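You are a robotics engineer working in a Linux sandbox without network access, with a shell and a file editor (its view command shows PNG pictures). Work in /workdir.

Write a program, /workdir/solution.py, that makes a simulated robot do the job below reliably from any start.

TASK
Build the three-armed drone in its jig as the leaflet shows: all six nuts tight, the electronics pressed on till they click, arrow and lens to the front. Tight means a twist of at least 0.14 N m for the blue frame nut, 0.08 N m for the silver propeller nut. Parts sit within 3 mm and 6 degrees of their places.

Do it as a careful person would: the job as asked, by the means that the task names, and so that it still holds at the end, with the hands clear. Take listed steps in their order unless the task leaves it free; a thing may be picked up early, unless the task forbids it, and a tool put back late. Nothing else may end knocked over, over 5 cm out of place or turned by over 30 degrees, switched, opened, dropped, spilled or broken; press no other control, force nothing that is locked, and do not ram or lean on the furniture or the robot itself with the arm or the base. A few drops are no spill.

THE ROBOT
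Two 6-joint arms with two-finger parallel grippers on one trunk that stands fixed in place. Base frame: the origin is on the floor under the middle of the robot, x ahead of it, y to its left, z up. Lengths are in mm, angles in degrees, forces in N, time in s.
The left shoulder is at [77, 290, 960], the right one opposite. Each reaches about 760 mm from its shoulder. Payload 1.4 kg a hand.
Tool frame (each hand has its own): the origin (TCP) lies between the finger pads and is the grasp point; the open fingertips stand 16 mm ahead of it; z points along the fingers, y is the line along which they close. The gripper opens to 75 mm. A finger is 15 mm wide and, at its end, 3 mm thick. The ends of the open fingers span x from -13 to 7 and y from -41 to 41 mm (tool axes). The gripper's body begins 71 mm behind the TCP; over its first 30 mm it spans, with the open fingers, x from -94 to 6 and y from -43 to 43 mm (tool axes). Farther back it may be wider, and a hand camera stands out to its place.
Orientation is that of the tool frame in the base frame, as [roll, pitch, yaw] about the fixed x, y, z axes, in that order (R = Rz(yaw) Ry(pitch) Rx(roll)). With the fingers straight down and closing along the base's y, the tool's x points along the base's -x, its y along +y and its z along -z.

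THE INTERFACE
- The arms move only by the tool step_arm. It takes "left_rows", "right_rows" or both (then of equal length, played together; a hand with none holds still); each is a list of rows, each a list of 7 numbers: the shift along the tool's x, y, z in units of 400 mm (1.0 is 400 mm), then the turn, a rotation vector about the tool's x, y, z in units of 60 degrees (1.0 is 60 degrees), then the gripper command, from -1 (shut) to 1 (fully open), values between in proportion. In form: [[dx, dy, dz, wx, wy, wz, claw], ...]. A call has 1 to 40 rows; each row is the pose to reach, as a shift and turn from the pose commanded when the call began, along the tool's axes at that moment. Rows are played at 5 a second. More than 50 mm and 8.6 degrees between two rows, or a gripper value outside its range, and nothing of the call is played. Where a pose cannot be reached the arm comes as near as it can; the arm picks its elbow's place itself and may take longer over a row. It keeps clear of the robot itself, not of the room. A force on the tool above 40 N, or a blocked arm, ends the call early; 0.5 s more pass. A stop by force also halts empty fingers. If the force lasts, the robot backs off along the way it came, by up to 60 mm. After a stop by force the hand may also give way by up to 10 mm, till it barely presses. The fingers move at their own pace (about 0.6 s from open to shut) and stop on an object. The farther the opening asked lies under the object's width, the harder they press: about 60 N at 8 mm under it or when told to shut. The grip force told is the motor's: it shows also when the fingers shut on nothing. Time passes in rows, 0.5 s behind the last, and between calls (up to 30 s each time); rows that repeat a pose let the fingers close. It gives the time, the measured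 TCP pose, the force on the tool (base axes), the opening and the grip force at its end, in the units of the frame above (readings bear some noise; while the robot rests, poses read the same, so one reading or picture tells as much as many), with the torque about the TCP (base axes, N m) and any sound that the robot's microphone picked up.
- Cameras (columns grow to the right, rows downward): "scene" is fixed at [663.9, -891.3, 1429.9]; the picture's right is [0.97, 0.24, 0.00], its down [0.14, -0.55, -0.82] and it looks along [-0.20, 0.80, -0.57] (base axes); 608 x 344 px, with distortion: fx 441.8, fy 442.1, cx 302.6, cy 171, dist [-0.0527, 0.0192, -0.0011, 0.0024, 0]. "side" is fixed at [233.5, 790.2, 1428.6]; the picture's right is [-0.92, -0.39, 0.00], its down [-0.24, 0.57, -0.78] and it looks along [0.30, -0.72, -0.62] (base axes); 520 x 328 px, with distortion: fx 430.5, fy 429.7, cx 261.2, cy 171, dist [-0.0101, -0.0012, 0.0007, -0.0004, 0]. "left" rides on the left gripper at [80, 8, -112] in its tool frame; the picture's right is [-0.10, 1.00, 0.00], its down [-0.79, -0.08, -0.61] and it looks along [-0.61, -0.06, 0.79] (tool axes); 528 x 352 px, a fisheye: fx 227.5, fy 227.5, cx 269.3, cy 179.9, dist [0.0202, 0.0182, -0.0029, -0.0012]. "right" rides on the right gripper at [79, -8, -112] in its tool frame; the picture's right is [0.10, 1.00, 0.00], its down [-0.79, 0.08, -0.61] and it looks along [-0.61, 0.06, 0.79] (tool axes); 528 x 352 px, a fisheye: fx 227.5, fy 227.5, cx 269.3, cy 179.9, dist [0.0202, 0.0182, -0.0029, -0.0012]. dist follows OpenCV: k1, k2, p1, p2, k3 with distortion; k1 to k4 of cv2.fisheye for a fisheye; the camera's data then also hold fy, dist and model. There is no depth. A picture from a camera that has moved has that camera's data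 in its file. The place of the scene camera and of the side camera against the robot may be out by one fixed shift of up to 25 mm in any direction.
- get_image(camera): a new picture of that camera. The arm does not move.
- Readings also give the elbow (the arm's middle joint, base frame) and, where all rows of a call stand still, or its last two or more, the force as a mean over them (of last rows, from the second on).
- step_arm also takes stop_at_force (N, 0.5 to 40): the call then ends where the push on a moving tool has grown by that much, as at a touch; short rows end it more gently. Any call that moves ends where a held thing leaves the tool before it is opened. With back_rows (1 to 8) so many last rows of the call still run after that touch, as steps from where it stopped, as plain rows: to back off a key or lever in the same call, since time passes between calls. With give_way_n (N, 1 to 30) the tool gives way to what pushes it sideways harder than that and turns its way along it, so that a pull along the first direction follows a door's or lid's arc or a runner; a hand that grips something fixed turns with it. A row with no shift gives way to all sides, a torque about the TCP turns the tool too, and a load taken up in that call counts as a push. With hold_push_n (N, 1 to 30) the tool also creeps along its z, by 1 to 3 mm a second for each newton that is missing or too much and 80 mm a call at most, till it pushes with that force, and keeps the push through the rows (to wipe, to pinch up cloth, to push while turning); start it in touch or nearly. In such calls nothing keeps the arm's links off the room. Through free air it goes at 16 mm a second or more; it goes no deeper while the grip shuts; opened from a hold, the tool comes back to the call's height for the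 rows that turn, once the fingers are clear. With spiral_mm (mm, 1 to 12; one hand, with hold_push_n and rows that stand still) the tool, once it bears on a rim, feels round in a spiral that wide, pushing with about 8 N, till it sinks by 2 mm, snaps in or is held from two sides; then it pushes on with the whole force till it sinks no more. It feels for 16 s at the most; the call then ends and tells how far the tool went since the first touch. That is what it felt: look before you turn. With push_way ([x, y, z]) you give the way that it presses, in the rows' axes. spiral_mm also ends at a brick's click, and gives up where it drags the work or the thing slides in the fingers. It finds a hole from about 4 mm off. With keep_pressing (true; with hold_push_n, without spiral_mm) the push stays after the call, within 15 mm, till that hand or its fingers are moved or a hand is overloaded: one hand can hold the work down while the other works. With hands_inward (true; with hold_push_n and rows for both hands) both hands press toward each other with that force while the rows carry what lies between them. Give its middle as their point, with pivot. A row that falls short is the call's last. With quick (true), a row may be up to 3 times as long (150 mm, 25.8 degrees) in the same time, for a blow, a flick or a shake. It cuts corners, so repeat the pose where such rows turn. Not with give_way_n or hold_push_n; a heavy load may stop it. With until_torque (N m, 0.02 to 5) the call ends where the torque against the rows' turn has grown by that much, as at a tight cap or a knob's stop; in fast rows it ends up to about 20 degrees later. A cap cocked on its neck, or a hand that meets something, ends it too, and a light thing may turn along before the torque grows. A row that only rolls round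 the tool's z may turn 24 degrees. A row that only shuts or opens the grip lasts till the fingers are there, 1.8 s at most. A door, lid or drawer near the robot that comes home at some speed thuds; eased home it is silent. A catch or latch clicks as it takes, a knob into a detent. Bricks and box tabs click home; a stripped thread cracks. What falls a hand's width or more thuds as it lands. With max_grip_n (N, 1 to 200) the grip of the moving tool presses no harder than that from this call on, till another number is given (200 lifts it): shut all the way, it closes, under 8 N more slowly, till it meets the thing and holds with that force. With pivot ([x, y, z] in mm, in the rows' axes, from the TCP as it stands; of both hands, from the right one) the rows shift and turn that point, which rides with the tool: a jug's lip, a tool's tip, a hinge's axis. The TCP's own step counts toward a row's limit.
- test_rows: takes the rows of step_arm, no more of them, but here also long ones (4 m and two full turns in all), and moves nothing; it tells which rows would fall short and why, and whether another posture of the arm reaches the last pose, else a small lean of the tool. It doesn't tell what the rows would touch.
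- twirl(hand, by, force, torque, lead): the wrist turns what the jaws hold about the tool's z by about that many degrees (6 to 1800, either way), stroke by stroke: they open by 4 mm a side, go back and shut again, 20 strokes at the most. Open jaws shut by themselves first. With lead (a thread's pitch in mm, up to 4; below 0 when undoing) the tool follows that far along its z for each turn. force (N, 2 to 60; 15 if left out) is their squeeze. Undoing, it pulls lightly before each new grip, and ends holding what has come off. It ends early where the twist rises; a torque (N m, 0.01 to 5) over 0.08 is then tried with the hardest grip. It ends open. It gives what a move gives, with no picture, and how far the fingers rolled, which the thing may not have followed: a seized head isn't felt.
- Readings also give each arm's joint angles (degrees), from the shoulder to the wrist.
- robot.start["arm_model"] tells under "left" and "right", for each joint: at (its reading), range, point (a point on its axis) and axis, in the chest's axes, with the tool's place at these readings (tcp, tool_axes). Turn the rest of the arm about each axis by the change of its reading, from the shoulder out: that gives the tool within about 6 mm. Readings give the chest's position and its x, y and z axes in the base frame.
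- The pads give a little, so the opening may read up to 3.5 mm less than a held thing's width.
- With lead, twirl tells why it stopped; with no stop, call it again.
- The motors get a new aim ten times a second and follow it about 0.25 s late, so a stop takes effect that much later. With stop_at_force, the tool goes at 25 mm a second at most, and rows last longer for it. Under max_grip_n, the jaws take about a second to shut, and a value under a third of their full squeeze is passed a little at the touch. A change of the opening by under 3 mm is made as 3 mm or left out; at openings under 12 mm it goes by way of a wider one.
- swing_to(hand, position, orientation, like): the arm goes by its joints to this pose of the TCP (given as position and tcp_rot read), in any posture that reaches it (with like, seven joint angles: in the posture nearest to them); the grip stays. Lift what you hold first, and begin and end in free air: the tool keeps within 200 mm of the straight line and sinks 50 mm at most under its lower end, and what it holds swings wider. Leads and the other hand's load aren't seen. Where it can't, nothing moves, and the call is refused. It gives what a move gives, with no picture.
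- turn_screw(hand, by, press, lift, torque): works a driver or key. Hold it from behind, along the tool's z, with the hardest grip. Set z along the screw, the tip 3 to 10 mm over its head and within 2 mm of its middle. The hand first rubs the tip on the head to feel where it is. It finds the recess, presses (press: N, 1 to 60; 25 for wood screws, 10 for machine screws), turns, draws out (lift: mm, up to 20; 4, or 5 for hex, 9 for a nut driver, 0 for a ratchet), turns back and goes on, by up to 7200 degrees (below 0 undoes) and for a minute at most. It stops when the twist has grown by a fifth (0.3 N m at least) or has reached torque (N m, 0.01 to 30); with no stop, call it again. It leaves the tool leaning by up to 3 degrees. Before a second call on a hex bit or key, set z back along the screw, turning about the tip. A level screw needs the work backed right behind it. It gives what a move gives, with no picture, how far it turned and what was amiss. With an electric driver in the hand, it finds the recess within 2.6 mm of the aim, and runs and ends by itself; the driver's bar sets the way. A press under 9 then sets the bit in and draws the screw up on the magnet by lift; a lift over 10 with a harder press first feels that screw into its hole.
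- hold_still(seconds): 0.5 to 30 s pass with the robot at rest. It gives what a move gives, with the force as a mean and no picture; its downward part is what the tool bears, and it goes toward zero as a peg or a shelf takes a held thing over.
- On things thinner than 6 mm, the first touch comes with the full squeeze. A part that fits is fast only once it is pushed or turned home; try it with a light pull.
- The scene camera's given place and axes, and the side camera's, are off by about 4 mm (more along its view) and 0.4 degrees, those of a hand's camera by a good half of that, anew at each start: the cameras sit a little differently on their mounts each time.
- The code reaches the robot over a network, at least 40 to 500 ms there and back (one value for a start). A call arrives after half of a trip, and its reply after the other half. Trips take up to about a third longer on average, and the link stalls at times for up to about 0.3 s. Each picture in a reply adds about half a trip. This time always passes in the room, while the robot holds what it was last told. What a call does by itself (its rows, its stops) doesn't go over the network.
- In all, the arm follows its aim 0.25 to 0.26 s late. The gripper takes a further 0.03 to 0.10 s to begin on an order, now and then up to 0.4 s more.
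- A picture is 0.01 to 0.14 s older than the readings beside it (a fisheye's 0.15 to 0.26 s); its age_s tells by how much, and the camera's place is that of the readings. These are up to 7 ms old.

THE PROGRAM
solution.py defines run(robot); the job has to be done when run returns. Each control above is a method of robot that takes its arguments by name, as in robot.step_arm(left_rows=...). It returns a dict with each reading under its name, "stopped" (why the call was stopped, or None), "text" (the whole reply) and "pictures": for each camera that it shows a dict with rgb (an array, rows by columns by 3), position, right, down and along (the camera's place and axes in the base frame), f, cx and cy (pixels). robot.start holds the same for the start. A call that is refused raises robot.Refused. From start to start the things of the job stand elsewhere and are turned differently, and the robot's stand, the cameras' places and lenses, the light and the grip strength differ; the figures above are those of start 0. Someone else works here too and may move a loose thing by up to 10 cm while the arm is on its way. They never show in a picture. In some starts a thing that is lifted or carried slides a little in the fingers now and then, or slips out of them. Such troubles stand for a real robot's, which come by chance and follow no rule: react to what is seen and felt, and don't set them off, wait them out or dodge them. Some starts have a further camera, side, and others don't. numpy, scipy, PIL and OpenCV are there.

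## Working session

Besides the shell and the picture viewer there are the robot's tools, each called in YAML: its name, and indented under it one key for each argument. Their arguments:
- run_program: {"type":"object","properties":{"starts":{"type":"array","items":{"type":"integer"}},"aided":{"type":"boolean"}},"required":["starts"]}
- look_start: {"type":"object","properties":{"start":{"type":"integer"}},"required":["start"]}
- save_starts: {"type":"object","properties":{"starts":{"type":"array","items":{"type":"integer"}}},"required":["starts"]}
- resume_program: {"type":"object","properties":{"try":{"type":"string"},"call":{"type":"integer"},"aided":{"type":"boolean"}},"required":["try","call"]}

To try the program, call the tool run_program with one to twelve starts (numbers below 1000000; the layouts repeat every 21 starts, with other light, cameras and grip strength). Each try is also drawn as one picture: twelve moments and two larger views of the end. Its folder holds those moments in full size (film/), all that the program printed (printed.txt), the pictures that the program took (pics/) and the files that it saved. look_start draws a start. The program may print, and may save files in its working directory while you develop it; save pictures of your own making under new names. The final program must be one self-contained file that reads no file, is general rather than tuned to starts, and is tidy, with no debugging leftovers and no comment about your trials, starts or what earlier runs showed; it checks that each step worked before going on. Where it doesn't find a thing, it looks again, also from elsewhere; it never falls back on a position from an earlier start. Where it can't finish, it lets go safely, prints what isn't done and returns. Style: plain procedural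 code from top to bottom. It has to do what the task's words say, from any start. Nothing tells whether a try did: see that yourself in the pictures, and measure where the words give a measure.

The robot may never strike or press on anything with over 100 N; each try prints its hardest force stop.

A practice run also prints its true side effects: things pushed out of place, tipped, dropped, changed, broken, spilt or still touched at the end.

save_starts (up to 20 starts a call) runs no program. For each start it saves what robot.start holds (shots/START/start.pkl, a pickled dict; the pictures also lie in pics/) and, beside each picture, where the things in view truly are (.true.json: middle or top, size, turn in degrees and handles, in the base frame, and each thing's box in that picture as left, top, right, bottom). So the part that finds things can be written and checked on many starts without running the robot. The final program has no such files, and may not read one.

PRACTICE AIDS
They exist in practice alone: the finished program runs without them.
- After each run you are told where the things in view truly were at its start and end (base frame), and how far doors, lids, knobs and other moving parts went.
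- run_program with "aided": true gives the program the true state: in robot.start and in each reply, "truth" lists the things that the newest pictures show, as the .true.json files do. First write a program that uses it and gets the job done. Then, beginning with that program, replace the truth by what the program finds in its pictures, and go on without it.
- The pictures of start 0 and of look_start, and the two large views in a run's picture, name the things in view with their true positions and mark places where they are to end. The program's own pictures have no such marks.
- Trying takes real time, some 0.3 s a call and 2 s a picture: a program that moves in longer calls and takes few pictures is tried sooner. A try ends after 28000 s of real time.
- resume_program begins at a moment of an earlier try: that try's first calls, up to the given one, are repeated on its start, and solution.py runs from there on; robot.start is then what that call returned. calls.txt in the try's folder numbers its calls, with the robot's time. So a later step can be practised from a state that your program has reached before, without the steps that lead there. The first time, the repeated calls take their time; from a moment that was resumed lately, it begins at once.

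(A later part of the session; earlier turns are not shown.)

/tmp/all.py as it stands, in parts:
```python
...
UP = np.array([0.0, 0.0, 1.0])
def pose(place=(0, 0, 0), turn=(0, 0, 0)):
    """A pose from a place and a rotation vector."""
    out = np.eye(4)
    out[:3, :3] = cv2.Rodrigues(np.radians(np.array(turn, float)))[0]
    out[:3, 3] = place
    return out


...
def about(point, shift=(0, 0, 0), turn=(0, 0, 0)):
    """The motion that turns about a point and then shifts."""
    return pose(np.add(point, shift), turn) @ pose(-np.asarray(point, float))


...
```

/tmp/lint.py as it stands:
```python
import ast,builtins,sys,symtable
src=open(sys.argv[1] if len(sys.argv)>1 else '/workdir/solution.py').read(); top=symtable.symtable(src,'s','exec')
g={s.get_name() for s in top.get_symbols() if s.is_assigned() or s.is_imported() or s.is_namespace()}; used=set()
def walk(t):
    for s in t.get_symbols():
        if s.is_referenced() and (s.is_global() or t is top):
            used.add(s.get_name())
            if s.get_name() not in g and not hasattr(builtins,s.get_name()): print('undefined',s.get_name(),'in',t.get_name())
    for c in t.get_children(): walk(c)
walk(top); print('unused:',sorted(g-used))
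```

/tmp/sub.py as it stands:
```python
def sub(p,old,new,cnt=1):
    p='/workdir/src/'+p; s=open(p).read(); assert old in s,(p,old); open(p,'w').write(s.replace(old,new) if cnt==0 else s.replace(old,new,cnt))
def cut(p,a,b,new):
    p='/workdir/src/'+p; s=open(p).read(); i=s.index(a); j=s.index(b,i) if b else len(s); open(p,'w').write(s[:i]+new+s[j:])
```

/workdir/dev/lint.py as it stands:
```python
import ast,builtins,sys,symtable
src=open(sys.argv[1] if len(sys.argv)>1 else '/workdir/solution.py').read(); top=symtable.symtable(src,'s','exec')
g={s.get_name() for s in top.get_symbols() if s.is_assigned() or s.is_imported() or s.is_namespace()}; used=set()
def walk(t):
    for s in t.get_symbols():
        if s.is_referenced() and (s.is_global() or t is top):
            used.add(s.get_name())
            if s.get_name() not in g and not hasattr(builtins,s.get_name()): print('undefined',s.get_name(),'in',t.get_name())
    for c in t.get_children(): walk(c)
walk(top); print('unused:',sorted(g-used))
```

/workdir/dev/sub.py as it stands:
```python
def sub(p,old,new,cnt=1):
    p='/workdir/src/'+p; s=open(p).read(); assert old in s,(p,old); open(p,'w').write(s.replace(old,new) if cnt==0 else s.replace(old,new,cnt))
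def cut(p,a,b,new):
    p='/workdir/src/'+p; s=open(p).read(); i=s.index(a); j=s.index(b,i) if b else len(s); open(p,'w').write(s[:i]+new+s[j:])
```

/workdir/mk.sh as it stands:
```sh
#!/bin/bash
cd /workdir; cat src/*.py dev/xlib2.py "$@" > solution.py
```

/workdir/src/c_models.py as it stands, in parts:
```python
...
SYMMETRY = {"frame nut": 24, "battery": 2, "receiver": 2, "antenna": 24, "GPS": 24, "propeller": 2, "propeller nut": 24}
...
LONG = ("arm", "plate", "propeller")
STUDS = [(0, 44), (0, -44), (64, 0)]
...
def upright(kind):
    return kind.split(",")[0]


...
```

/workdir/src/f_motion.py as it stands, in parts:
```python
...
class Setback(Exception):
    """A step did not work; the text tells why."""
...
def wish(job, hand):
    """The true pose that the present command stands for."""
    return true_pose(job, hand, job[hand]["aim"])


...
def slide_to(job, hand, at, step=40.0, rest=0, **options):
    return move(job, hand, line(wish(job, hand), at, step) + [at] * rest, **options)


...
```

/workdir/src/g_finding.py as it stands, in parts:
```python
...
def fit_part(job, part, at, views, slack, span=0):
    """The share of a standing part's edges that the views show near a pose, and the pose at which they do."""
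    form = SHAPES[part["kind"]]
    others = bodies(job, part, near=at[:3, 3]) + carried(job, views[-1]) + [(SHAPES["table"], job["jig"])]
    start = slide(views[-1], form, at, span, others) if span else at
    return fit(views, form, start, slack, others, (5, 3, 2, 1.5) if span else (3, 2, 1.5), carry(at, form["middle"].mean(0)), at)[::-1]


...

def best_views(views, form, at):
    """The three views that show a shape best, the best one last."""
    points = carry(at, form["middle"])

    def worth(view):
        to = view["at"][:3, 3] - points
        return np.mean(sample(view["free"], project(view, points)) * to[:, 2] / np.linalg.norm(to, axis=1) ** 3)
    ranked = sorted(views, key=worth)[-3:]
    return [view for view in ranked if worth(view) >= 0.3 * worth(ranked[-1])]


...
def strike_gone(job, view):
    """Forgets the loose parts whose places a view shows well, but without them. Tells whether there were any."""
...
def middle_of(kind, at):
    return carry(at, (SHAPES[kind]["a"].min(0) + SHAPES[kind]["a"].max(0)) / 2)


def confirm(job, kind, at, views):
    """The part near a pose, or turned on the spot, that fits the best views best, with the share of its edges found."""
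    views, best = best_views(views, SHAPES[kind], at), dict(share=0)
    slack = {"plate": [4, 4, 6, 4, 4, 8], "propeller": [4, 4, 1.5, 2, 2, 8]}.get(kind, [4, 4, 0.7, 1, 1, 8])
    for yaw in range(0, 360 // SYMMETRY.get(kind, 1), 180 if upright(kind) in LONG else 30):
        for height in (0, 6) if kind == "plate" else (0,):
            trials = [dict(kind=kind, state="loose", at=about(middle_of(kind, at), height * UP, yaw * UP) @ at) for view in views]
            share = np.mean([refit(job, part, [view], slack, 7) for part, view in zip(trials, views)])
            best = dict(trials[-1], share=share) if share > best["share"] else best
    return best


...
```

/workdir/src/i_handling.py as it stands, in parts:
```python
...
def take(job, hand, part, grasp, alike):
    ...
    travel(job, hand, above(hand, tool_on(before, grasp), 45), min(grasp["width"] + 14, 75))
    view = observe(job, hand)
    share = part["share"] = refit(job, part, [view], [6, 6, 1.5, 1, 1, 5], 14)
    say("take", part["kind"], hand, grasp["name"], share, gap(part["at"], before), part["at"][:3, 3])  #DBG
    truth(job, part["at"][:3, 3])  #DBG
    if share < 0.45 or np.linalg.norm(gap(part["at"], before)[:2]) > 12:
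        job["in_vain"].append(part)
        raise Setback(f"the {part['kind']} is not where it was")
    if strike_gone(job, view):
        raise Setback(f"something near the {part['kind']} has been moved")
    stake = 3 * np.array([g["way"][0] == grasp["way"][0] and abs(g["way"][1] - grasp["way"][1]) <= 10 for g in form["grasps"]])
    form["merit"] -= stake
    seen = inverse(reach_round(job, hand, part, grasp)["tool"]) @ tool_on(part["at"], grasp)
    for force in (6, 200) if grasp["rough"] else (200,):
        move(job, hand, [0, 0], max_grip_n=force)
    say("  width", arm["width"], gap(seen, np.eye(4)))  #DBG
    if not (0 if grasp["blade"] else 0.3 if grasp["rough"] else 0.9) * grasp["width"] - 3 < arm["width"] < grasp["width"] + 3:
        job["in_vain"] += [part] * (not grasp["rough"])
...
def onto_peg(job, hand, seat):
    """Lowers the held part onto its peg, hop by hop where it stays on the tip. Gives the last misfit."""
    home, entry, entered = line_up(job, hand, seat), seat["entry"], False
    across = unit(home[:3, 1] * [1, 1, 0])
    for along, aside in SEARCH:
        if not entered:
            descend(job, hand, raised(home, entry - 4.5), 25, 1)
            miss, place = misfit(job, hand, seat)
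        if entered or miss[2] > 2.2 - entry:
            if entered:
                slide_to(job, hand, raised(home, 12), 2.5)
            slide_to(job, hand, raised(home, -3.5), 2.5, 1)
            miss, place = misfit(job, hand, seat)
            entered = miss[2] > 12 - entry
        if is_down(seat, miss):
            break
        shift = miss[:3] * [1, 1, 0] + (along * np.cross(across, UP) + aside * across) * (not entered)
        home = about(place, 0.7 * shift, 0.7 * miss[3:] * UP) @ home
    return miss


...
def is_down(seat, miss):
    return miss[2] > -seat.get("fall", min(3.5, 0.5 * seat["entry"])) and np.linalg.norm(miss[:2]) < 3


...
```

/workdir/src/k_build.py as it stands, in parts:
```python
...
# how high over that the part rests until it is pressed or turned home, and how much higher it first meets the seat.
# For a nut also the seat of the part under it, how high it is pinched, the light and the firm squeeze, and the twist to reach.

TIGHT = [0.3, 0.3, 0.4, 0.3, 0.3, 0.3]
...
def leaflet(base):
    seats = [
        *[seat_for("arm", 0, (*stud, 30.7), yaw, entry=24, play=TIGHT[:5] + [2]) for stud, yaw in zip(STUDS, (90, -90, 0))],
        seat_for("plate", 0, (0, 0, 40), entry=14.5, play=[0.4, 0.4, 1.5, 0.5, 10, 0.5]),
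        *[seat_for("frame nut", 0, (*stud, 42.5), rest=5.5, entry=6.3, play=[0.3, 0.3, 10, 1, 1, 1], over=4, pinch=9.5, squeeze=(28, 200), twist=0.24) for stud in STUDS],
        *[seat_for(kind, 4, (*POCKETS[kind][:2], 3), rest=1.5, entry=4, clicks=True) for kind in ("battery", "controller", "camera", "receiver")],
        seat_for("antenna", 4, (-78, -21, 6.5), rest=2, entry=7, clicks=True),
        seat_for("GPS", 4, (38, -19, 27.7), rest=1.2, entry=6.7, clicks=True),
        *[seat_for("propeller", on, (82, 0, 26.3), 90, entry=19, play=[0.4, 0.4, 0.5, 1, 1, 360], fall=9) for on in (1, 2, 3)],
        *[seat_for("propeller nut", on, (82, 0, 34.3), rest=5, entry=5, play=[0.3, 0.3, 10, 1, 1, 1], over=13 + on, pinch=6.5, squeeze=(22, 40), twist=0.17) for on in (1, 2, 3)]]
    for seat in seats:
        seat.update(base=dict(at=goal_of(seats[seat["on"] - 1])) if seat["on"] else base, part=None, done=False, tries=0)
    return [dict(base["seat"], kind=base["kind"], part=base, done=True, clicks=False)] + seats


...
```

```bash
cd /workdir; cat > /tmp/e7.py <<'EOF'
exec(open('/workdir/dev/sub.py').read())
sub('g_finding.py','''    for yaw in range(0, 360 // SYMMETRY.get(kind, 1), 180 if upright(kind) in LONG else 30):
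        for height in (0, 6) if kind == "plate" else (0,):
            trials = [dict(kind=kind, state="loose", at=about(middle_of(kind, at), height * UP, yaw * UP) @ at) for view in views]
''','''    pivot = middle_of(kind, at) if kind in LONG else at[:3, 3]
    for yaw in range(0, 360 // SYMMETRY.get(kind, 1), 180 if upright(kind) in LONG else 30):
        for height in (0, 6) if kind == "plate" else (0,):
            trials = [dict(kind=kind, state="loose", at=about(pivot, height * UP, yaw * UP) @ at) for view in views]
''')
sub('g_finding.py','''def best_views(''','''def turned_round(job, part, view):
    """Tries a square part's other three headings on a near view, and takes one that fits better. Tells whether there was one."""
    trials = [fit_part(job, part, part["at"] @ pose(turn=yaw * UP), [view], [2, 2, 1, 1, 1, 4], 4) for yaw in (90, 180, 270)]
    share, at = max(trials, key=lambda entry: entry[0])
    better = share > part["share"] + 0.04
    if better:
        part.update(at=at, share=share)
    return better


def best_views(''')
sub('i_handling.py','''    if strike_gone(job, view):
        raise Setback(f"something''','''    if part["kind"] in ("camera", "controller") and turned_round(job, part, view):
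        job["target"] = None
        raise Setback(f"the {part['kind']} faces another way than it seemed to")
    if strike_gone(job, view):
        raise Setback(f"something''')
sub('i_handling.py','''        if is_down(seat, miss):
            break
        shift =''','''        if is_down(seat, miss):
            if "skew" in seat:
                slide_to(job, hand, about(place, turn=(np.clip(miss[5], -1.5, 1.5) + seat["skew"]) * UP) @ wish(job, hand), rest=1)
            break
        shift =''')
sub('k_build.py','''entry=24, play=TIGHT[:5] + [2]) for stud, yaw in zip(STUDS, (90, -90, 0))],''','''entry=24, play=TIGHT[:5] + [2], skew=skew)
          for stud, yaw, skew in zip(STUDS, (90, -90, 0), (0.8, -1.5, 0.8))],''')
sub('k_build.py','''# For a nut also''','''# For an arm also how far it is set askew on its pin, since tightening the nuts drags it the other way.
# For a nut also''')
EOF
python /tmp/e7.py; python dev/sm.py 054 | cut -c1-260 | head -70
```

```text
== 054_start24  hard controller R-8(stage) hard prop nut R4(stage) hard prop nut R5(stage) hard camera L3(stage)
 0@129 t296: arm R-6.... ck0.76
 1@158 t351: arm R2........ ck0.83
 2@198 t410: arm L-1..... ck0.81
 3@231 t466: plate L2..... ck0.76
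 4@262 t515: frame nut L3... tip2.49.W. stroke L195 2340 free 0.03 [-0.13 0.11 0.2 0.42 0.32]
 5@332 t693: frame nut R3~... tip2.61. stroke R195 2335 free 0.03 [0.07 0.25 0.14 0.21 0.3 ]
 6@394 t850: frame nut L1.... tip0.46.W. stroke R60 2490 free 0.04 [0.21 0.15 0.41 0.21 0.28]
 7@530 t1162: battery L-6(stage) [!battery is not where it was 533] battery L-6(stage) battery R2...ppppp <snap 589>p ck0.79
 8@594 t1290: controller L-1..pppp <snap 621>p ck0.92
 9@626 t1347: camera L3...pppp <snap 660>p ck0.61
 10@667 t1423: receiver L-3...pppp <snap 697>p ck0.76
 11@702 t1481: antenna L4.....pppp <snap 738>p ck0.79
 12@745 t1549: GPS R3...........pppp <snap 799>p ck0.83
 13@804 t1637: prop R-1..... ck0.75
 14@835 t1690: prop R1............... ck0.87
 15@898 t1786: prop R-11(stage){1,225,34,4} prop R-4..... ck0.79
 16@946 t1880: prop nut L2... tip2.8. stroke L195 2210 free 0.04 [ 0.05 -0.1 0.18 0.14 0.22] ck0.87
 17@1006 t2036: prop nut R1.. tip2.9.W. stroke R195 2225 free 0.04 [-0.01 0.01 -0.04 0.22 0.23] ck0.91
 18@1066 t2196: prop nut L0 [!propeller nut is not where it was 1069] ck0.85 prop nut L0 [!propeller nut is not where it was 1079] ck0.77 prop nut R0... tip1.16.W. stroke L95 2165 free 0.04 [0.04 0.02 0.14 0.18 0.21] ck0.62
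 TIME 3141.59 cpu 178.85 sim 2692.7
== 054_start28  hard prop nut R0(stage) hard prop nut R2(stage) hard antenna L-1(stage) hard battery L3(stage)
 0@123 t308: arm L0(stage) arm L4..... ck0.76
 1@170 t413: arm R1... ck0.7
 2@195 t459: arm L-2..... ck0.74
 3@226 t523: plate L0(stage)~ plate L0.... ck0.72
 4@271 t614: frame nut L5~.. tip0.74.W. stroke L195 2245 free 0.03 [0.06 0.13 0.13 0.32 0.3 ]
 5@332 t785: frame nut L3... tip-0.57.W. stroke L195 2265 free 0.04 [0.14 0.25 0.15 0.17 0.37]
 6@395 t961: frame nut L0... tip2.55.W..W..W.~... tip2.21.W..W.. stroke L55 2375 free 0.03 [ 0.11 -0.02 0.25 0.13 0.31]
 7@560 t1362: battery L3~~.~.....ppp <snap 601>p ck0.68
 8@606 t1441: controller L0...ppppp <snap 637>p ck0.91
 9@642 t1511: camera R4(stage) camera L3...pppp <snap 695>p ck0.62 ck0.63 ck0.65
 10@707 t1658: receiver L-3...~.ppp <snap 740>p ck0.8
 11@745 t1724: antenna L5...ppppp <snap 772>p ck0.82
 12@777 t1779: GPS R-1........ppp <blocked 819>p. ck0.74 ck0.76 TOPpppp <snap 840>p
 13@842 t1895: prop L1~................ ck0.85
 14@909 t2011: prop R0~..... ck0.9
 15@942 t2068: prop R-5~..... ck0.73
 16@973 t2123: prop nut L4... tip0.12.W. stroke L195 2205 free 0.03 [0.03 0. 0.15 0.28 0.3 ] ck0.84
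 17@1038 t2300: prop nut L1.. tip0.45.W..W..W.... tip0.28.W. stroke R195 2205 free 0.02 [ 0.02 -0.05 0.15 0.31 0.25] ck0.88
 18@1123 t2537: prop nut R-2.... tip0.96.W. stroke L105 2185 free 0.03 [ 0.04 0.01 -0.09 0.19 0.22] ck0.44
 TIME 3436.17 cpu 187.56 sim 2983.6
== 054_start31  hard prop nut R3(stage) hard prop nut R5(stage) hard prop R-18(stage){1,-30,50,4}
 0@100 t237: arm R1...... ck0.78
 1@134 t296: arm R4.... ck0.84
 2@162 t347: arm R2(stage) arm R0.... ck0.73
 3@206 t438: plate L0.... ck0.8
 4@234 t484: frame nut R3... tip1.98. stroke R195 2365 free 0.05 [ 0.11 -0.03 0.21 0.3 0.31]
 5@299 t652: frame nut R5~... tip0.84.W. stroke R195 2335 free 0.04 [-0.01 0.13 0.15 0.37 0.28]
 6@366 t816: frame nut R2.... tip0.52.W. stroke R95 2215 free 0.04 [0.18 0.17 0.33 0.17 0.33]
 7@456 t1024: battery L1 [!battery is not where it was 459] battery L-2..~.pppp <snap 494>p ck0.75
 8@499 t1096: controller R0....pppp <snap 532>p ck0.96
 9@537 t1161: camera L-11(stage){2,270,48,7.5} camera R3...pppp <snap 590>p ck0.58
 10@597 t1282: receiver L-4~...pppp <snap 627>p <pop 628>. ck0.71 ck0.77 TOPpppp <snap 646>p
 11@648 t1370: antenna L2..~..pppp <snap 681>p ck0.65
 12@688 t1438: GPS L1........pp <blocked 731>p. ck0.79 ck0.81 TOPpppp <snap 752>p
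 13@754 t1539: prop L0~..... ck0.88
 14@787 t1590: prop R2..... ck0.89
 15@820 t1643: prop R-13(stage){1,-30,48,4} prop R-3~...... ck0.84
 16@872 t1754: prop nut R1... tip0.27.W..W. stroke L195 2225 free 0.03 [0.13 0.11 0.15 0.26 0.24] ck0.85
 17@943 t1944: prop nut R3... tip2.4. stroke R195 2215 free 0.03 [ 0. -0.06 0.16 0.29 0.17] ck0.96
 18@1003 t2097: prop nut R0.... tip2.0. stroke R110 2200 free 0.03 [0.02 0.01 0.16 0.25 0.24] ck0.68
 TIME 2880.39 cpu 156.91 sim 2531.9
== 054_start32  hard prop nut R1(stage) hard battery R-18(stage){5,330,52,5.5} hard prop nut R3(stage)
 0@97 t262: arm R-3.... ck0.72
 1@124 t317: arm R4.... ck0.76
 2@152 t373: arm L-2...... ck0.71
 3@192 t455: plate L-1(stage) plate L-1.... ck0.67
 4@237 t558: frame nut L3~.. tip0.32.W. stroke L195 2225 free 0.03 [-0.01 0.1 0.21 0.3 0.28]
 5@297 t740: frame nut R3.... tip-0.29. stroke R195 2245 free 0.04 [0.2 0.17 0.25 0.22 0.24]
```

```bash
cd /workdir; ./mk.sh; python dev/lint.py; timeout 500 python dev/smoke.py 039_start0 130 2>&1 | tail -20; wc src/*.py
```

```text
unused: ['finish', 'json', 'of', 'only', 'opening_moves', 'resume', 'run', 'take_up_auto', 'tipped_shape', 'tr', 'truth_parts']
Setback: the arm is not where it was.
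smoke ok
    57    174   1366 src/a_base.py
    79    504   3976 src/b_solids.py
   129   1193   7680 src/c_models.py
   238   1788  13312 src/d_vision.py
    75    602   3851 src/e_kinematics.py
   251   1562  12310 src/f_motion.py
   199   1556  11592 src/g_finding.py
   477   4011  29230 src/h_planning.py
   460   3601  26787 src/i_handling.py
   119    742   5892 src/j_survey.py
   318   1934  15117 src/k_build.py
  2402  17667 131113 total
```

```bash
cd /workdir; diff -r bak/src_054 src; cat mk.sh; cat dev/x45.py
```

```text
diff -r bak/src_054/g_finding.py src/g_finding.py
99a100,109
> def turned_round(job, part, view):
>     """Tries a square part's other three headings on a near view, and takes one that fits better. Tells whether there was one."""
>     trials = [fit_part(job, part, part["at"] @ pose(turn=yaw * UP), [view], [2, 2, 1, 1, 1, 4], 4) for yaw in (90, 180, 270)]
>     share, at = max(trials, key=lambda entry: entry[0])
>     better = share > part["share"] + 0.04
>     if better:
>         part.update(at=at, share=share)
>     return better
> 
> 
141a152
>     pivot = middle_of(kind, at) if kind in LONG else at[:3, 3]
144c155
<             trials = [dict(kind=kind, state="loose", at=about(middle_of(kind, at), height * UP, yaw * UP) @ at) for view in views]
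---
>             trials = [dict(kind=kind, state="loose", at=about(pivot, height * UP, yaw * UP) @ at) for view in views]
diff -r bak/src_054/i_handling.py src/i_handling.py
94a95,97
>     if part["kind"] in ("camera", "controller") and turned_round(job, part, view):
>         job["target"] = None
>         raise Setback(f"the {part['kind']} faces another way than it seemed to")
213a217,218
>             if "skew" in seat:
>                 slide_to(job, hand, about(place, turn=(np.clip(miss[5], -1.5, 1.5) + seat["skew"]) * UP) @ wish(job, hand), rest=1)
diff -r bak/src_054/k_build.py src/k_build.py
5a6
> # For an arm also how far it is set askew on its pin, since tightening the nuts drags it the other way.
17c18,19
<         *[seat_for("arm", 0, (*stud, 30.7), yaw, entry=24, play=TIGHT[:5] + [2]) for stud, yaw in zip(STUDS, (90, -90, 0))],
---
>         *[seat_for("arm", 0, (*stud, 30.7), yaw, entry=24, play=TIGHT[:5] + [2], skew=skew)
>           for stud, yaw, skew in zip(STUDS, (90, -90, 0), (0.8, -1.5, 0.8))],
#!/bin/bash
cd /workdir; cat src/*.py dev/xlib2.py "$@" > solution.py

_run=run
def run(robot):
    try: _run(robot)
    except Exception: say(__import__('traceback').format_exc())
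```

```bash
cd /workdir; cat src/a_base.py src/b_solids.py src/c_models.py src/d_vision.py
```

```text
import functools
import itertools

import cv2
import numpy as np
from scipy.linalg import block_diag
from scipy.spatial import KDTree
from scipy.spatial.transform import Rotation

# ---------------------------------------------------------------- poses (4 x 4 matrices; mm and degrees)

UP = np.array([0.0, 0.0, 1.0])


def pose(place=(0, 0, 0), turn=(0, 0, 0)):
    """A pose from a place and a rotation vector."""
    out = np.eye(4)
    out[:3, :3] = cv2.Rodrigues(np.radians(np.array(turn, float)))[0]
    out[:3, 3] = place
    return out


def inverse(a):
    out = np.eye(4)
    out[:3, :3] = a[:3, :3].T
    out[:3, 3] = -a[:3, :3].T @ a[:3, 3]
    return out


def carry(a, points):
    return np.asarray(points, float) @ a[:3, :3].T + a[:3, 3]


def turn_of(a):
    return Rotation.from_matrix(a[:3, :3]).as_rotvec(degrees=True)


def heading(a):
    return np.degrees(np.arctan2(a[1, 0] - a[0, 1], a[0, 0] + a[1, 1]))


def lean(a):
    return np.degrees(np.arccos(np.clip(a[2, 2], -1, 1)))


def about(point, shift=(0, 0, 0), turn=(0, 0, 0)):
    """The motion that turns about a point and then shifts."""
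    return pose(np.add(point, shift), turn) @ pose(-np.asarray(point, float))


def unit(v):
    return v / (np.linalg.norm(v, axis=-1, keepdims=True) + 1e-12)


def wrap(angle, period=360.0):
    return (angle + period / 2) % period - period / 2


# ---------------------------------------------------------------- shapes, made of convex solids

def rect(x0, x1, y0, y1):
    return np.array([[x0, y0], [x1, y0], [x1, y1], [x0, y1]], float)


def disc(radius, x=0.0, y=0.0, corners=16):
    a = np.arange(corners) * 2 * np.pi / corners
    radius *= 2 / (1 + np.cos(np.pi / corners)) if corners > 8 else 1
    return np.c_[x + radius * np.cos(a), y + radius * np.sin(a)]


def solid(outline, z0, z1, colour, top=None, at=None, trust=1.0):
    """A prism or frustum over a convex outline; trust is how much its edges count in a fit."""
    n = len(outline)
    top = outline if top is None else top
    v = np.r_[np.c_[outline, np.full(n, z0)], np.c_[top, np.full(n, z1)]]
    v = v if at is None else carry(at, v)
    i = np.arange(n)
    j = (i + 1) % n
    cap = np.cross(v[1] - v[0], v[2] - v[1])
    normals = unit(np.r_[np.cross(v[j + n] - v[i], v[i + n] - v[j]), [-cap, cap]])
    offsets = np.sum(normals * v[np.r_[i, 0, n]], 1)
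    edges = np.r_[np.c_[i, j, i, np.full(n, n)], np.c_[i + n, j + n, i, np.full(n, n + 1)], np.c_[j, j + n, i, j]]
    middle = (v.min(0) + v.max(0)) / 2
    return dict(v=v, normals=normals, offsets=offsets, edges=edges, colour=np.array(colour, float), trust=trust,
                middle=middle, radius=np.linalg.norm(v - middle, axis=1).max())


def rod(radius, z0, z1, colour, x=0.0, y=0.0, top=None, **more):
    return solid(disc(radius, x, y), z0, z1, colour, None if top is None else disc(top, x, y), **more)


def shape(solids, faint=False):
    """Solids with their edges packed into arrays."""
    return dict(solids=solids, faint=faint,
                a=np.concatenate([s["v"][s["edges"][:, 0]] for s in solids]),
                b=np.concatenate([s["v"][s["edges"][:, 1]] for s in solids]),
                n1=np.concatenate([s["normals"][s["edges"][:, 2]] for s in solids]),
                n2=np.concatenate([s["normals"][s["edges"][:, 3]] for s in solids]),
                owner=np.concatenate([np.full(len(s["edges"]), k) for k, s in enumerate(solids)]),
                middle=np.array([s["middle"] for s in solids]), radius=np.array([s["radius"] for s in solids]),
                colour=np.array([s["colour"] for s in solids]), trust=np.array([s["trust"] for s in solids]))


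def merged(bodies):
    """One shape, in base axes, of (shape, pose) bodies."""
    solids = []
    for form, at in bodies:
        for s in form["solids"]:
            normals = s["normals"] @ at[:3, :3].T
            solids.append(dict(s, v=carry(at, s["v"]), middle=carry(at, s["middle"]), normals=normals,
                               offsets=s["offsets"] + normals @ at[:3, 3]))
    return shape(solids)


def cast(bodies, eye, rays):
    """What each ray meets first among (shape, pose) bodies: distance, body, solid, normal and colour."""
    far = np.full(len(rays), np.inf)
    body, part = np.full(len(rays), -1), np.full(len(rays), -1)
    normal, colour = np.tile(UP, (len(rays), 1)), np.tile(np.array(MAT, float), (len(rays), 1))
    for b, (form, at) in enumerate(bodies):
        o, d = carry(inverse(at), eye), rays @ at[:3, :3]
        to = form["middle"] - o
        square = np.sum(to * to, 1) - form["radius"] ** 2
        near = (to @ d.T > np.sqrt(np.maximum(square, 0))[:, None]) | (square < 0)[:, None]
        for k in np.flatnonzero(near.any(1)):
            s, i = form["solids"][k], np.flatnonzero(near[k])
            slope = d[i] @ s["normals"].T + 1e-12
            t = (s["offsets"] - s["normals"] @ o) / slope
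            entry = np.where(slope < 0, t, -np.inf)
            face, t_in = entry.argmax(1), entry.max(1)
            hit = (t_in < np.where(slope > 0, t, np.inf).min(1)) & (t_in > 0) & (t_in < far[i])
            i = i[hit]
            far[i], body[i], part[i], colour[i] = t_in[hit], b, k, s["colour"]
            normal[i] = s["normals"][face[hit]] @ at[:3, :3].T
    return far, body, part, normal, colour * (0.74 + 0.26 * normal[:, 2:])

# ---------------------------------------------------------------- the kit (drone axes: x to the tail, z up)

MAT, WOOD, CARBON, STEEL, SILVER = (128, 128, 128), (205, 178, 125), (58, 58, 60), (160, 160, 160), (160, 152, 138)
BLUE, NAVY, RED, YELLOW, WHITE = (35, 95, 180), (45, 42, 110), (195, 40, 35), (215, 180, 30), (215, 215, 215)
GREEN, PURPLE, BRASS, BLACK, ORANGE = (35, 125, 60), (120, 70, 180), (160, 110, 35), (25, 25, 27), (230, 105, 35)
MAT_TOP, MAT_MIDDLE, MAT_HALF = 742.0, np.array([21.5, 7]), np.array([197.5, 367])
SYMMETRY = {"frame nut": 24, "battery": 2, "receiver": 2, "antenna": 24, "GPS": 24, "propeller": 2, "propeller nut": 24}
KIT = {"arm": 3, "plate": 1, "propeller": 3, "battery": 1, "controller": 1, "camera": 1, "frame nut": 3, "receiver": 1,
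       "antenna": 1, "GPS": 1, "propeller nut": 3}
LONG = ("arm", "plate", "propeller")
STUDS = [(0, 44), (0, -44), (64, 0)]
PINS = [(0, 20), (0, -20), (40, 0)]
POCKETS = {"camera": (-76, 6, 8, 9.5), "battery": (-42, 0, 14, 27), "controller": (2, 0, 17, 17),
           "receiver": (38, 15, 7, 9)}


def chamfered(x0, x1, y, c):
    return np.array([[x0 + c, -y], [x1 - c, -y], [x1, c - y], [x1, y - c], [x1 - c, y], [x0 + c, y], [x0, y - c], [x0, c - y]])


def peg(radius, z0, z1, colour, x=0.0, y=0.0, trust=0.5):
    return [rod(radius, z0, z1 - 2, colour, x, y, trust=trust), rod(radius, z1 - 2, z1, colour, x, y, radius / 2, trust=0)]


def bore(radius, z, x=0.0, y=0.0, trust=1.0):
    return rod(radius, z - 1, z + 0.05, (14, 14, 20), x, y, trust=trust)


def jig_shape():
    solids = [solid(rect(-64.2, 64.2, -36.3, 36.3), -0.5, 5, WOOD), solid(rect(-18.3, 18.3, -135.2, 135.2), -0.5, 5, WOOD),
              solid(rect(60, 155.2, -18.3, 18.3), -0.5, 5, WOOD)]
    solids += [solid(rect(x - 10, x + 10, y - 10, y + 10), 5, 30, WOOD) for x, y in ((0, 118), (0, -118), (138.2, 0))]
    solids += [solid(rect(x - 8.2, x + 8.2, y - 8.2, y + 8.2), 5, 27.5, (135, 135, 130), trust=0.3)
               for x in (-50, 50) for y in (-22, 22)]
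    return shape(solids)


def rest_shape():
    """The wooden rest for the upper plate, which is fixed to the mat beside the jig."""
    return shape([solid(rect(x0, x1, 266 - y, 266 + y), -0.5, top, WOOD, trust=0)
                  for x0, x1, y, top in ((-104, -96, 24, 8), (-96, 6, 5, 4), (6, 14, 24, 8))])


def table_shape():
    """The table top as it shows round the mat."""
    (x0, y0), (x1, y1) = MAT_MIDDLE - MAT_HALF, MAT_MIDDLE + MAT_HALF
    return shape([solid(side, -4, -3, (106, 84, 62), trust=0) for side in (
        rect(x0 - 90, x0, y0, y1), rect(x1, x1 + 90, y0, y1), rect(x0 - 90, x1 + 90, y0 - 90, y0), rect(x0 - 90, x1 + 90, y1, y1 + 90))])


def lower_plate_shape():
    solids = [solid(chamfered(-61.8, 75.6, 29.8, 2.5), 27.5, 30, CARBON), solid(rect(-11.8, 11.8, -55.7, 55.7), 27.5, 30, CARBON)]
    for stud, pin in zip(STUDS, PINS):
        solids += peg(2.5, 30, 55.5, STEEL, *stud) + [rod(2, 30, 38.4, STEEL, *pin, trust=0.4)]
    return shape(solids)


def plate_shape():
    solids = [solid(rect(-89.9, 75.9, -29.9, 29.9), 0, 2.5, CARBON), solid(rect(-11.9, 11.9, -55.9, 55.9), 0, 2.5, CARBON),
              *peg(2, 2.5, 36, BLACK, 38, -19, 1), rod(4.2, 2.5, 6, BRASS, -78, -21), rod(2.5, 6, 14.5, BRASS, -78, -21)]
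    solids += [bore(2.5, 2.5, x, y, 0.3) for x, y in STUDS]
    for x, y, a, b in POCKETS.values():
        a, b = a + 0.5, b + 0.5
        solids += [solid(side, 2.5, 7, (84, 84, 88), trust=0.3) for side in (
            rect(x - a - 1.8, x - a, y - b - 1.8, y + b + 1.8), rect(x + a, x + a + 1.8, y - b - 1.8, y + b + 1.8),
            rect(x - a, x + a, y - b - 1.8, y - b), rect(x - a, x + a, y + b, y + b + 1.8))]
    return shape(solids)


def propeller_shape():
    half = np.array([[5, 4.7], [15, 7.3], [27, 7.6], [40, 6.1], [47, 4.1], [50.5, 1]])
    blade = np.r_[half * [1, -1], half[::-1]]
    return shape([rod(7, 0, 8, ORANGE), bore(2, 8)] + [
        solid(blade, -0.4, 0.4, ORANGE, at=pose(turn=[0, 0, a]) @ pose([0, 0, 3.5], [17, 0, 0])) for a in (0, 180)])


SHAPES = {
    "jig": jig_shape(), "rest": rest_shape(), "table": table_shape(), "lower plate": lower_plate_shape(), "plate": plate_shape(), "propeller": propeller_shape(),
    "arm": shape([solid(rect(-32, 74, -7, 7), 0, 8.8, NAVY), rod(13.3, 0, 8.8, NAVY, 82), rod(10.5, 8.8, 21.5, BLACK, 82, trust=0.3),
                  rod(11.6, 21.5, 24.4, RED, 82), *peg(2.6, 24.4, 44.5, STEEL, 82), solid(rect(29.8, 54, -5.9, 5.9), 8.8, 12.8, RED),
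                  solid(rect(40.3, 44.1, -7.1, 7.1), 0, 13.4, YELLOW), bore(2.1, 8.8), bore(2.1, 8.8, -24)]),
    "frame nut": shape([rod(8.6, 0.7, 11.8, BLUE), rod(7, 0, 0.7, BLUE, trust=0), bore(2.3, 11.8)]),
    "propeller nut": shape([rod(8.1, 0, 11, (132, 127, 116)), rod(8.1, 11, 16, SILVER, top=5.5),
                            rod(5.5, 16, 19, SILVER, top=1.5)], faint=True),
    "controller": shape([solid(chamfered(-17, 17, 17, 1.5), 0, 14, WHITE), solid(rect(-0.5, 11.3, -3.6, 3.6), 13, 14.1, RED),
                         solid(np.array([[-12.7, 0], [-0.5, -10.4], [-0.5, 10.4]]), 13, 14.1, RED)]),
    "battery": shape([solid(chamfered(-13.8, 13.8, 26.6, 1), 0, 17.5, YELLOW)]),
    "camera": shape([solid(rect(-8, 8, -9.3, 9.3), 0, 20.8, RED), rod(5.5, 8, 17.3, (35, 35, 35), at=pose([0, 0, 13.8], [0, -90, 0]))]),
    "receiver": shape([solid(rect(-6.8, 6.8, -8.8, 8.8), 0, 14, GREEN)]),
    "antenna": shape([rod(5.7, 0, 8, BRASS), rod(1.8, 8, 36.5, BLACK), rod(7.3, 36.5, 48, PURPLE), rod(7.3, 48, 51, PURPLE, top=4, trust=0.3)]),
    "GPS": shape([rod(5.3, 0, 10, BLACK), rod(12.7, 10, 16, (35, 35, 35)), rod(12.7, 16, 19.5, (40, 40, 40), top=9.7)]),
}


# Turns after which a part that has been tipped over comes to rest. Each such rest counts as a kind of its own.
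TIPS = {"arm": [(96, -5, 0), (-96, -5, 0)], "frame nut": [(0, 90, 0)], "propeller nut": [(0, 90, 0)], "antenna": [(0, 87.5, 0)],
        "GPS": [(0, 54, 0), (0, 90, 0), (0, 180, 0)], "battery": [(0, 90, 0), (90, 0, 0)], "receiver": [(90, 0, 0)],
        "propeller": [(90, 0, 0)], "controller": [(0, 180, 0), (0, 90, 0), (0, -90, 0), (90, 0, 0), (-90, 0, 0)],
        "camera": [(0, -42, 0), (0, 90, 0), (90, 0, 0), (-90, 0, 0), (0, 180, 0)]}


def resting(form, turn):
    """The pose in which a shape lies on the ground, over the origin, after a turn."""
    points = carry(pose(turn=turn), np.r_[form["a"], form["b"]])
    return pose([*-(points.min(0) + points.max(0))[:2] / 2, -points[:, 2].min()], turn)


def tipped_shape(kind, turn):
    """A tipped shape, with the motion after which it falls upright when let go, or on its side if it is upside down."""
    form, left_over = SHAPES[kind], (0.53 if kind == "GPS" else 0.6) if 180 in turn else 0.18 * (kind != "antenna")
    rest, better = resting(form, turn), resting(form, np.multiply(turn, left_over))
    return dict(merged([(form, rest)]), faint=form["faint"], rest=rest, righted=better @ inverse(rest))


SHAPES.update({f"{kind}, tipped by {turn}": tipped_shape(kind, turn) for kind in TIPS for turn in TIPS[kind]})


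def upright(kind):
    return kind.split(",")[0]


def finger_shape(opening):
    """The two fingers as the cameras show them, and the gripper's body, in the tool's axes."""
    solids = [solid(rect(-94, 14, -62, 62), -130, -62, (62, 62, 62), trust=0)]
    for side in (1, -1):
        tip, waist, root = (rect(x, 6.8, *sorted((side * (opening / 2 + a), side * (opening / 2 + b))))
                            for x, a, b in ((-4.3, 0, 2.1), (-25.3, 0, 6.9), (-66, 3.1, 29)))
        solids += [solid(waist, -12.8, 13.9, (62, 62, 62), tip), solid(root, -62, -12.8, (62, 62, 62), waist, trust=0.3)]
    return shape(solids)

# ---------------------------------------------------------------- pictures, and fitting shapes to them

TINTS = np.array([[1 / 3, 1 / 3, 1 / 3], [0.9, -0.9, 0.0], [0.45, 0.45, -0.9]])


def tints_of(rgb, faint=False):
    """Brightness and two tints. Bare metal shows best by its faint warmth, so for it that is drawn out."""
    tints = np.float32(rgb) @ np.float32(TINTS.T)
    if faint:
        level = tints[..., 0]
        return np.stack([0.4 * level + 60, 0.4 * tints[..., 1], 500 * np.clip(tints[..., 2] / (level + 20), -0.1, 0.17)], -1)
    return tints


def tint_image(view, faint):
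    if faint not in view["tints"]:
        view["tints"][faint] = cv2.GaussianBlur(tints_of(view["rgb"], faint), (0, 0), 0.9 if faint else 0.5)
    return view["tints"][faint]


def make_view(picture):
    """A picture with its camera's pose and lens."""
    at = np.eye(4)
    at[:3, :3] = Rotation.from_matrix(np.c_[picture["right"], picture["down"], picture["along"]]).as_matrix()
    at[:3, 3] = picture["position"]
    return dict(at=at, f=np.array([picture["f"], picture.get("fy", picture["f"])]), c=np.array([picture["cx"], picture["cy"]]),
                k=np.array(picture.get("dist", np.zeros(5)), float), fisheye=picture.get("model") == "fisheye",
                raw=picture["rgb"], hand=None, near=[])


def pixel_grid(view, stride):
    high, wide = view["raw"].shape[:2]
    return np.moveaxis(np.mgrid[0:high:stride, 0:wide:stride][::-1], 0, -1)


def on_level(view, pixels, height):
    """Where the rays through pixels meet a level plane; far off for those that point up."""
    eye, rays = view["at"][:3, 3], unproject(view, pixels)
    return eye + rays * ((height - eye[2]) / np.minimum(rays[:, 2], -0.01))[:, None]


def balance(view, jig=None, known=()):
    """Scales a view's colours so that the mat is mid grey."""
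    pixels = pixel_grid(view, 7).reshape(-1, 2)
    colours, places = view["raw"][pixels[:, 1], pixels[:, 0]].astype(float), on_level(view, pixels, MAT_TOP)
    level = colours.mean(1)
    pale = (level > 60) & (level < 240) & (np.ptp(colours, axis=1) < 0.28 * level)
    pale &= cast([*view["near"], *known], view["at"][:3, 3], unproject(view, pixels))[1] < 0
    choices = [np.linalg.norm(places[:, :2] - [450, 0], axis=1) < reach for reach in (280, 600, 1e6)]
    if jig is not None:
        choices.insert(0, (np.abs(carry(inverse(jig), places)[:, :2] - MAT_MIDDLE) < MAT_HALF - 12).all(1))
    grey = next((np.median(colours[pale & c], 0) for c in choices if (pale & c).sum() > 25), np.array(MAT))
    view.update(rgb=view["raw"] * np.float32(MAT / grey), tints={})
    return view


def project(view, points):
    p, k = carry(inverse(view["at"]), points), view["k"]
    if view["fisheye"]:
        r = np.hypot(p[..., 0], p[..., 1]) + 1e-9
        a = np.minimum(np.arctan2(r, p[..., 2]), 1.5)
        xy = p[..., :2] * (a * np.polyval(np.r_[k[3::-1], 1], a * a) / r)[..., None]
    else:
        x, y = np.moveaxis(np.clip(p[..., :2] / np.maximum(p[..., 2:], 1), -1.2, 1.2), -1, 0)
        r = x * x + y * y
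        g = 1 + r * (k[0] + r * (k[1] + r * k[4]))
        xy = np.stack([x * g + 2 * k[2] * x * y + k[3] * (r + 2 * x * x),
                       y * g + 2 * k[3] * x * y + k[2] * (r + 2 * y * y)], -1)
    return xy * view["f"] + view["c"]


def unproject(view, pixels):
    xy, k = (np.reshape(pixels, (-1, 2)) - view["c"]) / view["f"], view["k"]
    if view["fisheye"]:
        r, a = np.linalg.norm(xy, axis=1) + 1e-9, np.linspace(0, 1.5, 600)
        a = np.interp(r, a * np.polyval(np.r_[k[3::-1], 1], a * a), a)
        rays = np.c_[xy * (np.sin(a) / r)[:, None], np.cos(a)]
    else:
        rays = unit(np.c_[cv2.undistortPoints(xy[:, None], np.eye(3), k)[:, 0], np.ones(len(xy))])
    return rays @ view["at"][:3, :3].T


def in_picture(view, pixels, margin=4):
    high, wide = view["raw"].shape[:2]
    inside = (pixels > margin).all(-1) & (pixels[..., 0] < wide - 1 - margin) & (pixels[..., 1] < high - 1 - margin)
    return inside & (np.linalg.norm(pixels - [wide / 2, high / 2], axis=-1) < (wide / 2 - 12 if view["fisheye"] else wide))


def sample(image, pixels):
    grid = np.float32(pixels).reshape(len(pixels), -1, 2)
    return cv2.remap(image, grid, None, cv2.INTER_LINEAR, borderMode=cv2.BORDER_REPLICATE).reshape(
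        pixels.shape[:-1] + image.shape[2:])


def outline(view, form, at, others=(), spacing=2.0, most=900):
    """Points on the edges of a shape that the view should show, with the step in colour to expect across each."""
    eye = view["at"][:3, 3]
    to = carry(inverse(at), eye) - form["a"]
    f1, f2 = np.sum(form["n1"] * to, 1) > 0, np.sum(form["n2"] * to, 1) > 0
    crease = f1 & f2 & (np.sum(form["n1"] * form["n2"], 1) < 0.6)
    e = np.flatnonzero(((f1 != f2) | crease) & (form["trust"][form["owner"]] > 0))
    length = np.linalg.norm(form["b"][e] - form["a"][e], axis=1) / np.linalg.norm(to[e], axis=1) * view["f"][0]
    ends = np.cumsum(length)
    marks = np.arange(0.3, ends[-1], max(spacing, ends[-1] / most))
    k = np.searchsorted(ends, marks)
    e, share = e[k], 1 - (ends[k] - marks) / length[k]
    local = form["a"][e] + share[:, None] * (form["b"][e] - form["a"][e])
    points, along = carry(at, local), unit(form["b"][e] - form["a"][e]) @ at[:3, :3].T
    pixels, far = project(view, points), np.linalg.norm(points - eye, axis=1)
    across = unit(np.cross(points - eye, along)) * (0.7 * far / view["f"][0])[:, None]
    tangent = unit(project(view, points + 0.1 * along) - pixels)
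    normal = np.c_[-tangent[:, 1], tangent[:, 0]]
    normal *= np.sign(np.sum(normal * (project(view, points + across) - pixels), 1))[:, None]
    met = cast([(form, at), *view["near"], *others], eye, unit(np.r_[points - across, points + across] - eye))
    depth, body, part, facing, colour = [m.reshape((2, len(e)) + m.shape[1:]) for m in met]
    own = (body == 0) & (part == form["owner"][e])
    hidden = ~own & (depth < far - 2.5)
    plain = (np.abs(colour[0] - colour[1]).max(1) < 5) & (np.sum(facing[0] * facing[1], 1) > 0.8) & (body >= 0).all(0)
    plain |= form["faint"] & (body == 0).all(0)
    keep = own.any(0) & ~hidden.any(0) & ~plain & in_picture(view, pixels)
    found = dict(edge=e, local=local, pixels=pixels, normal=normal, trust=form["trust"][form["owner"][e]],
                 step=tints_of(colour[1], form["faint"]) - tints_of(colour[0], form["faint"]))
    return {name: values[keep] for name, values in found.items()}


def edge_strength(step, level, edges):
    """How well steps in colour (points x ... x 3) answer the expected ones."""
    form = (len(step),) + (1,) * (step.ndim - 2)
    want = edges["step"].reshape(form + (3,))
    sure = np.clip((np.linalg.norm(want, axis=-1) - 15) / 35, 0, 0.9)
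    agree = np.maximum(np.sum(step * unit(want), -1), 0)
    return (sure * agree + 0.7 * (1 - sure) * np.linalg.norm(step, axis=-1)) * 150 / (level + 50)


def find_edges(image, edges, reach):
    """For each outline point, how far along its normal the picture shows the edge, and how clearly."""
    t = np.arange(-reach - 1, reach + 1.01, 0.5)
    line = sample(image, edges["pixels"][:, None] + t[:, None] * edges["normal"][:, None])
    strength = edge_strength(line[:, 2:] - line[:, :-2], line[:, 1:-1, 0], edges)
    left, mid, right, t = strength[:, :-2], strength[:, 1:-1], strength[:, 2:], t[2:-2]
    peaks = np.where((mid >= left) & (mid > right), np.sqrt(mid) * np.exp(-0.5 * (t / (0.7 * reach)) ** 2), 0)
    i, k = np.arange(len(peaks)), peaks.argmax(1)
    left, mid, right = left[i, k], mid[i, k], right[i, k]
    fine = np.clip(0.25 * (right - left) / (2 * mid - left - right + 1e-6), -0.3, 0.3)
    return t[k] + fine, np.where(peaks[i, k] > 0, np.clip((mid - 2.5) / 9, 0, 1), 0)


def edge_rates(view, points, normal):
    """How far edge points move along their normals in the picture for each mm of shift."""
    base = project(view, points)
    return np.stack([np.sum((project(view, points + 0.05 * d) - base) * normal, 1) / 0.05 for d in np.eye(3)], 1)


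def freedom(pivot, slack, axes=np.eye(3), usual=np.zeros(6)):
    """A way in which things may move together: by about slack (three mm, three degrees, along axes) from a usual motion."""
    frame = np.kron(np.eye(2), axes)
    return dict(pivot=pivot, x=np.zeros(6), usual=usual, stiff=frame @ np.diag(np.maximum(slack, 1e-3) ** -2.0) @ frame.T)


def motion(chain):
    return functools.reduce(np.matmul, [about(way["pivot"], way["x"][:3], way["x"][3:]) for way in chain], np.eye(4))


def adjust(views, things, others, reaches, worth=1.0):
    """Sets the freedoms of views (view, chain) and things (shape, pose, chain) so that the edges lie on the pictures.

    Gives for each view and thing the share of edges that do, and their number.
    """
    ways = list({id(way): way for entry in (*things, *views) for way in entry[-1]}.values())
    stiff, usual = block_diag(*[way["stiff"] for way in ways]), np.concatenate([way["usual"] for way in ways])
    shares, counts, normal_matrix = np.zeros(len(views) * len(things)), np.zeros(len(views) * len(things)), stiff
    for reach in reaches:
        placed, found = [(form, motion(chain) @ at) for form, at, chain in things], []
        for v, (view, own) in enumerate(views):
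            view = dict(view, at=motion(own) @ view["at"], near=[(form, motion(own) @ at) for form, at in view["near"]])
            for k, (form, at) in enumerate(placed):
                edges = outline(view, form, at, placed[:k] + placed[k + 1:] + list(others))
                if len(edges["edge"]) > 3:
                    points = carry(at, edges["local"])
                    rate = edge_rates(view, points, edges["normal"])
                    rates = [np.c_[rate, np.radians(np.cross(points - way["pivot"] - way["x"][:3], rate))]
                             * (any(way is w for w in things[k][2]) - any(way is w for w in own)) for way in ways]
                    found.append((np.hstack(rates), *find_edges(tint_image(view, form["faint"]), edges, reach), edges["trust"],
                                  np.full(len(rate), v * len(things) + k), np.full(len(rate), 0.9 + 0.4 * form["faint"])))
        if found:
            rates, gaps, clear, trust, owner, near = map(np.concatenate, zip(*found))
            x, step = np.concatenate([way["x"] for way in ways]), np.zeros(len(usual))
            for scale in np.geomspace(0.6 * reach, max(0.15 * reach, 0.35), 6):
                weight = worth * clear * trust / (1 + ((gaps - rates @ step) / scale) ** 2) ** 2 / max(0.5, scale) ** 2
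                normal_matrix = (rates.T * weight) @ rates + stiff
                step = np.linalg.solve(normal_matrix, (rates.T * weight) @ gaps - stiff @ (x - usual))
            for way, value in zip(ways, (x + step).reshape(-1, 6)):
                way["x"] = value
            counts = np.bincount(owner, trust, len(counts))
            good = trust * np.minimum(2 * clear, 1) * (np.abs(gaps - rates @ step) < near)
            shares = np.bincount(owner, good, len(counts)) / (counts + 1e-9)
    cov = np.linalg.inv(normal_matrix)
    for k, way in enumerate(ways):
        way["cov"] = cov[6 * k:6 * k + 6, 6 * k:6 * k + 6]
    return shares.reshape(len(views), -1), counts.reshape(len(views), -1)


def fit(views, form, at, slack, others=(), reaches=(4, 2.5, 1.5), pivot=None, prior=None, axes=np.eye(3)):
    """The pose near a prior one at which a shape's edges lie on the views, and the share that do."""
    prior = at if prior is None else prior
    way, moved = freedom(prior[:3, 3] if pivot is None else pivot, slack, axes), at @ inverse(prior)
    way["x"] = np.r_[carry(moved, way["pivot"]) - way["pivot"], turn_of(moved)]
    shares, counts = adjust([(view, []) for view in views], [(form, prior, [way])], others, reaches)
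    return motion([way]) @ prior, np.sum(shares * counts) / (counts.sum() + 1e-9)


def slide(view, form, at, span, others=(), rolls=(0,)):
    """The shape's pose after the turn about the camera that best lays its outline on the picture."""
    eye, best = view["at"][:3, 3], (-1, at)
    edges = outline(view, form, at, others, most=450)
    if len(edges["edge"]) < 8:
        return at
    stride = 1.0 if span < 12 else 2.0
    soft = cv2.GaussianBlur(tint_image(view, form["faint"]), (0, 0), 0.6 * stride)
    points = carry(at, edges["local"])
    centre = points.mean(0)
    sight = unit(centre - eye)
    side = unit(np.cross(sight, view["at"][:3, 1]))
    basis = np.array([side, np.cross(sight, side)]) * np.degrees(1 / view["f"][0])
    flow = np.stack([project(view, carry(about(eye, turn=b), points)) - edges["pixels"] for b in basis], 1)
    line = np.arange(-span, span + 0.1, stride)
    grid = np.stack(np.meshgrid(line, line), -1).reshape(-1, 2)
    for roll in rolls:
        rolled = about(eye, turn=sight * roll)
        spots = project(view, carry(rolled, points))[:, None] + grid @ flow
        a, b = (sample(soft, spots + s * stride * edges["normal"][:, None]) for s in (-0.8, 0.8))
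        score = edges["trust"] @ np.tanh(edge_strength(b - a, (a[..., 0] + b[..., 0]) / 2, edges) / 30)
        score *= 1 - 0.12 * np.sum(grid ** 2, 1) / span ** 2
        if score.max() > best[0]:
            best = (score.max(), about(eye, turn=grid[score.argmax()] @ basis) @ rolled @ at)
    return best[1]
```

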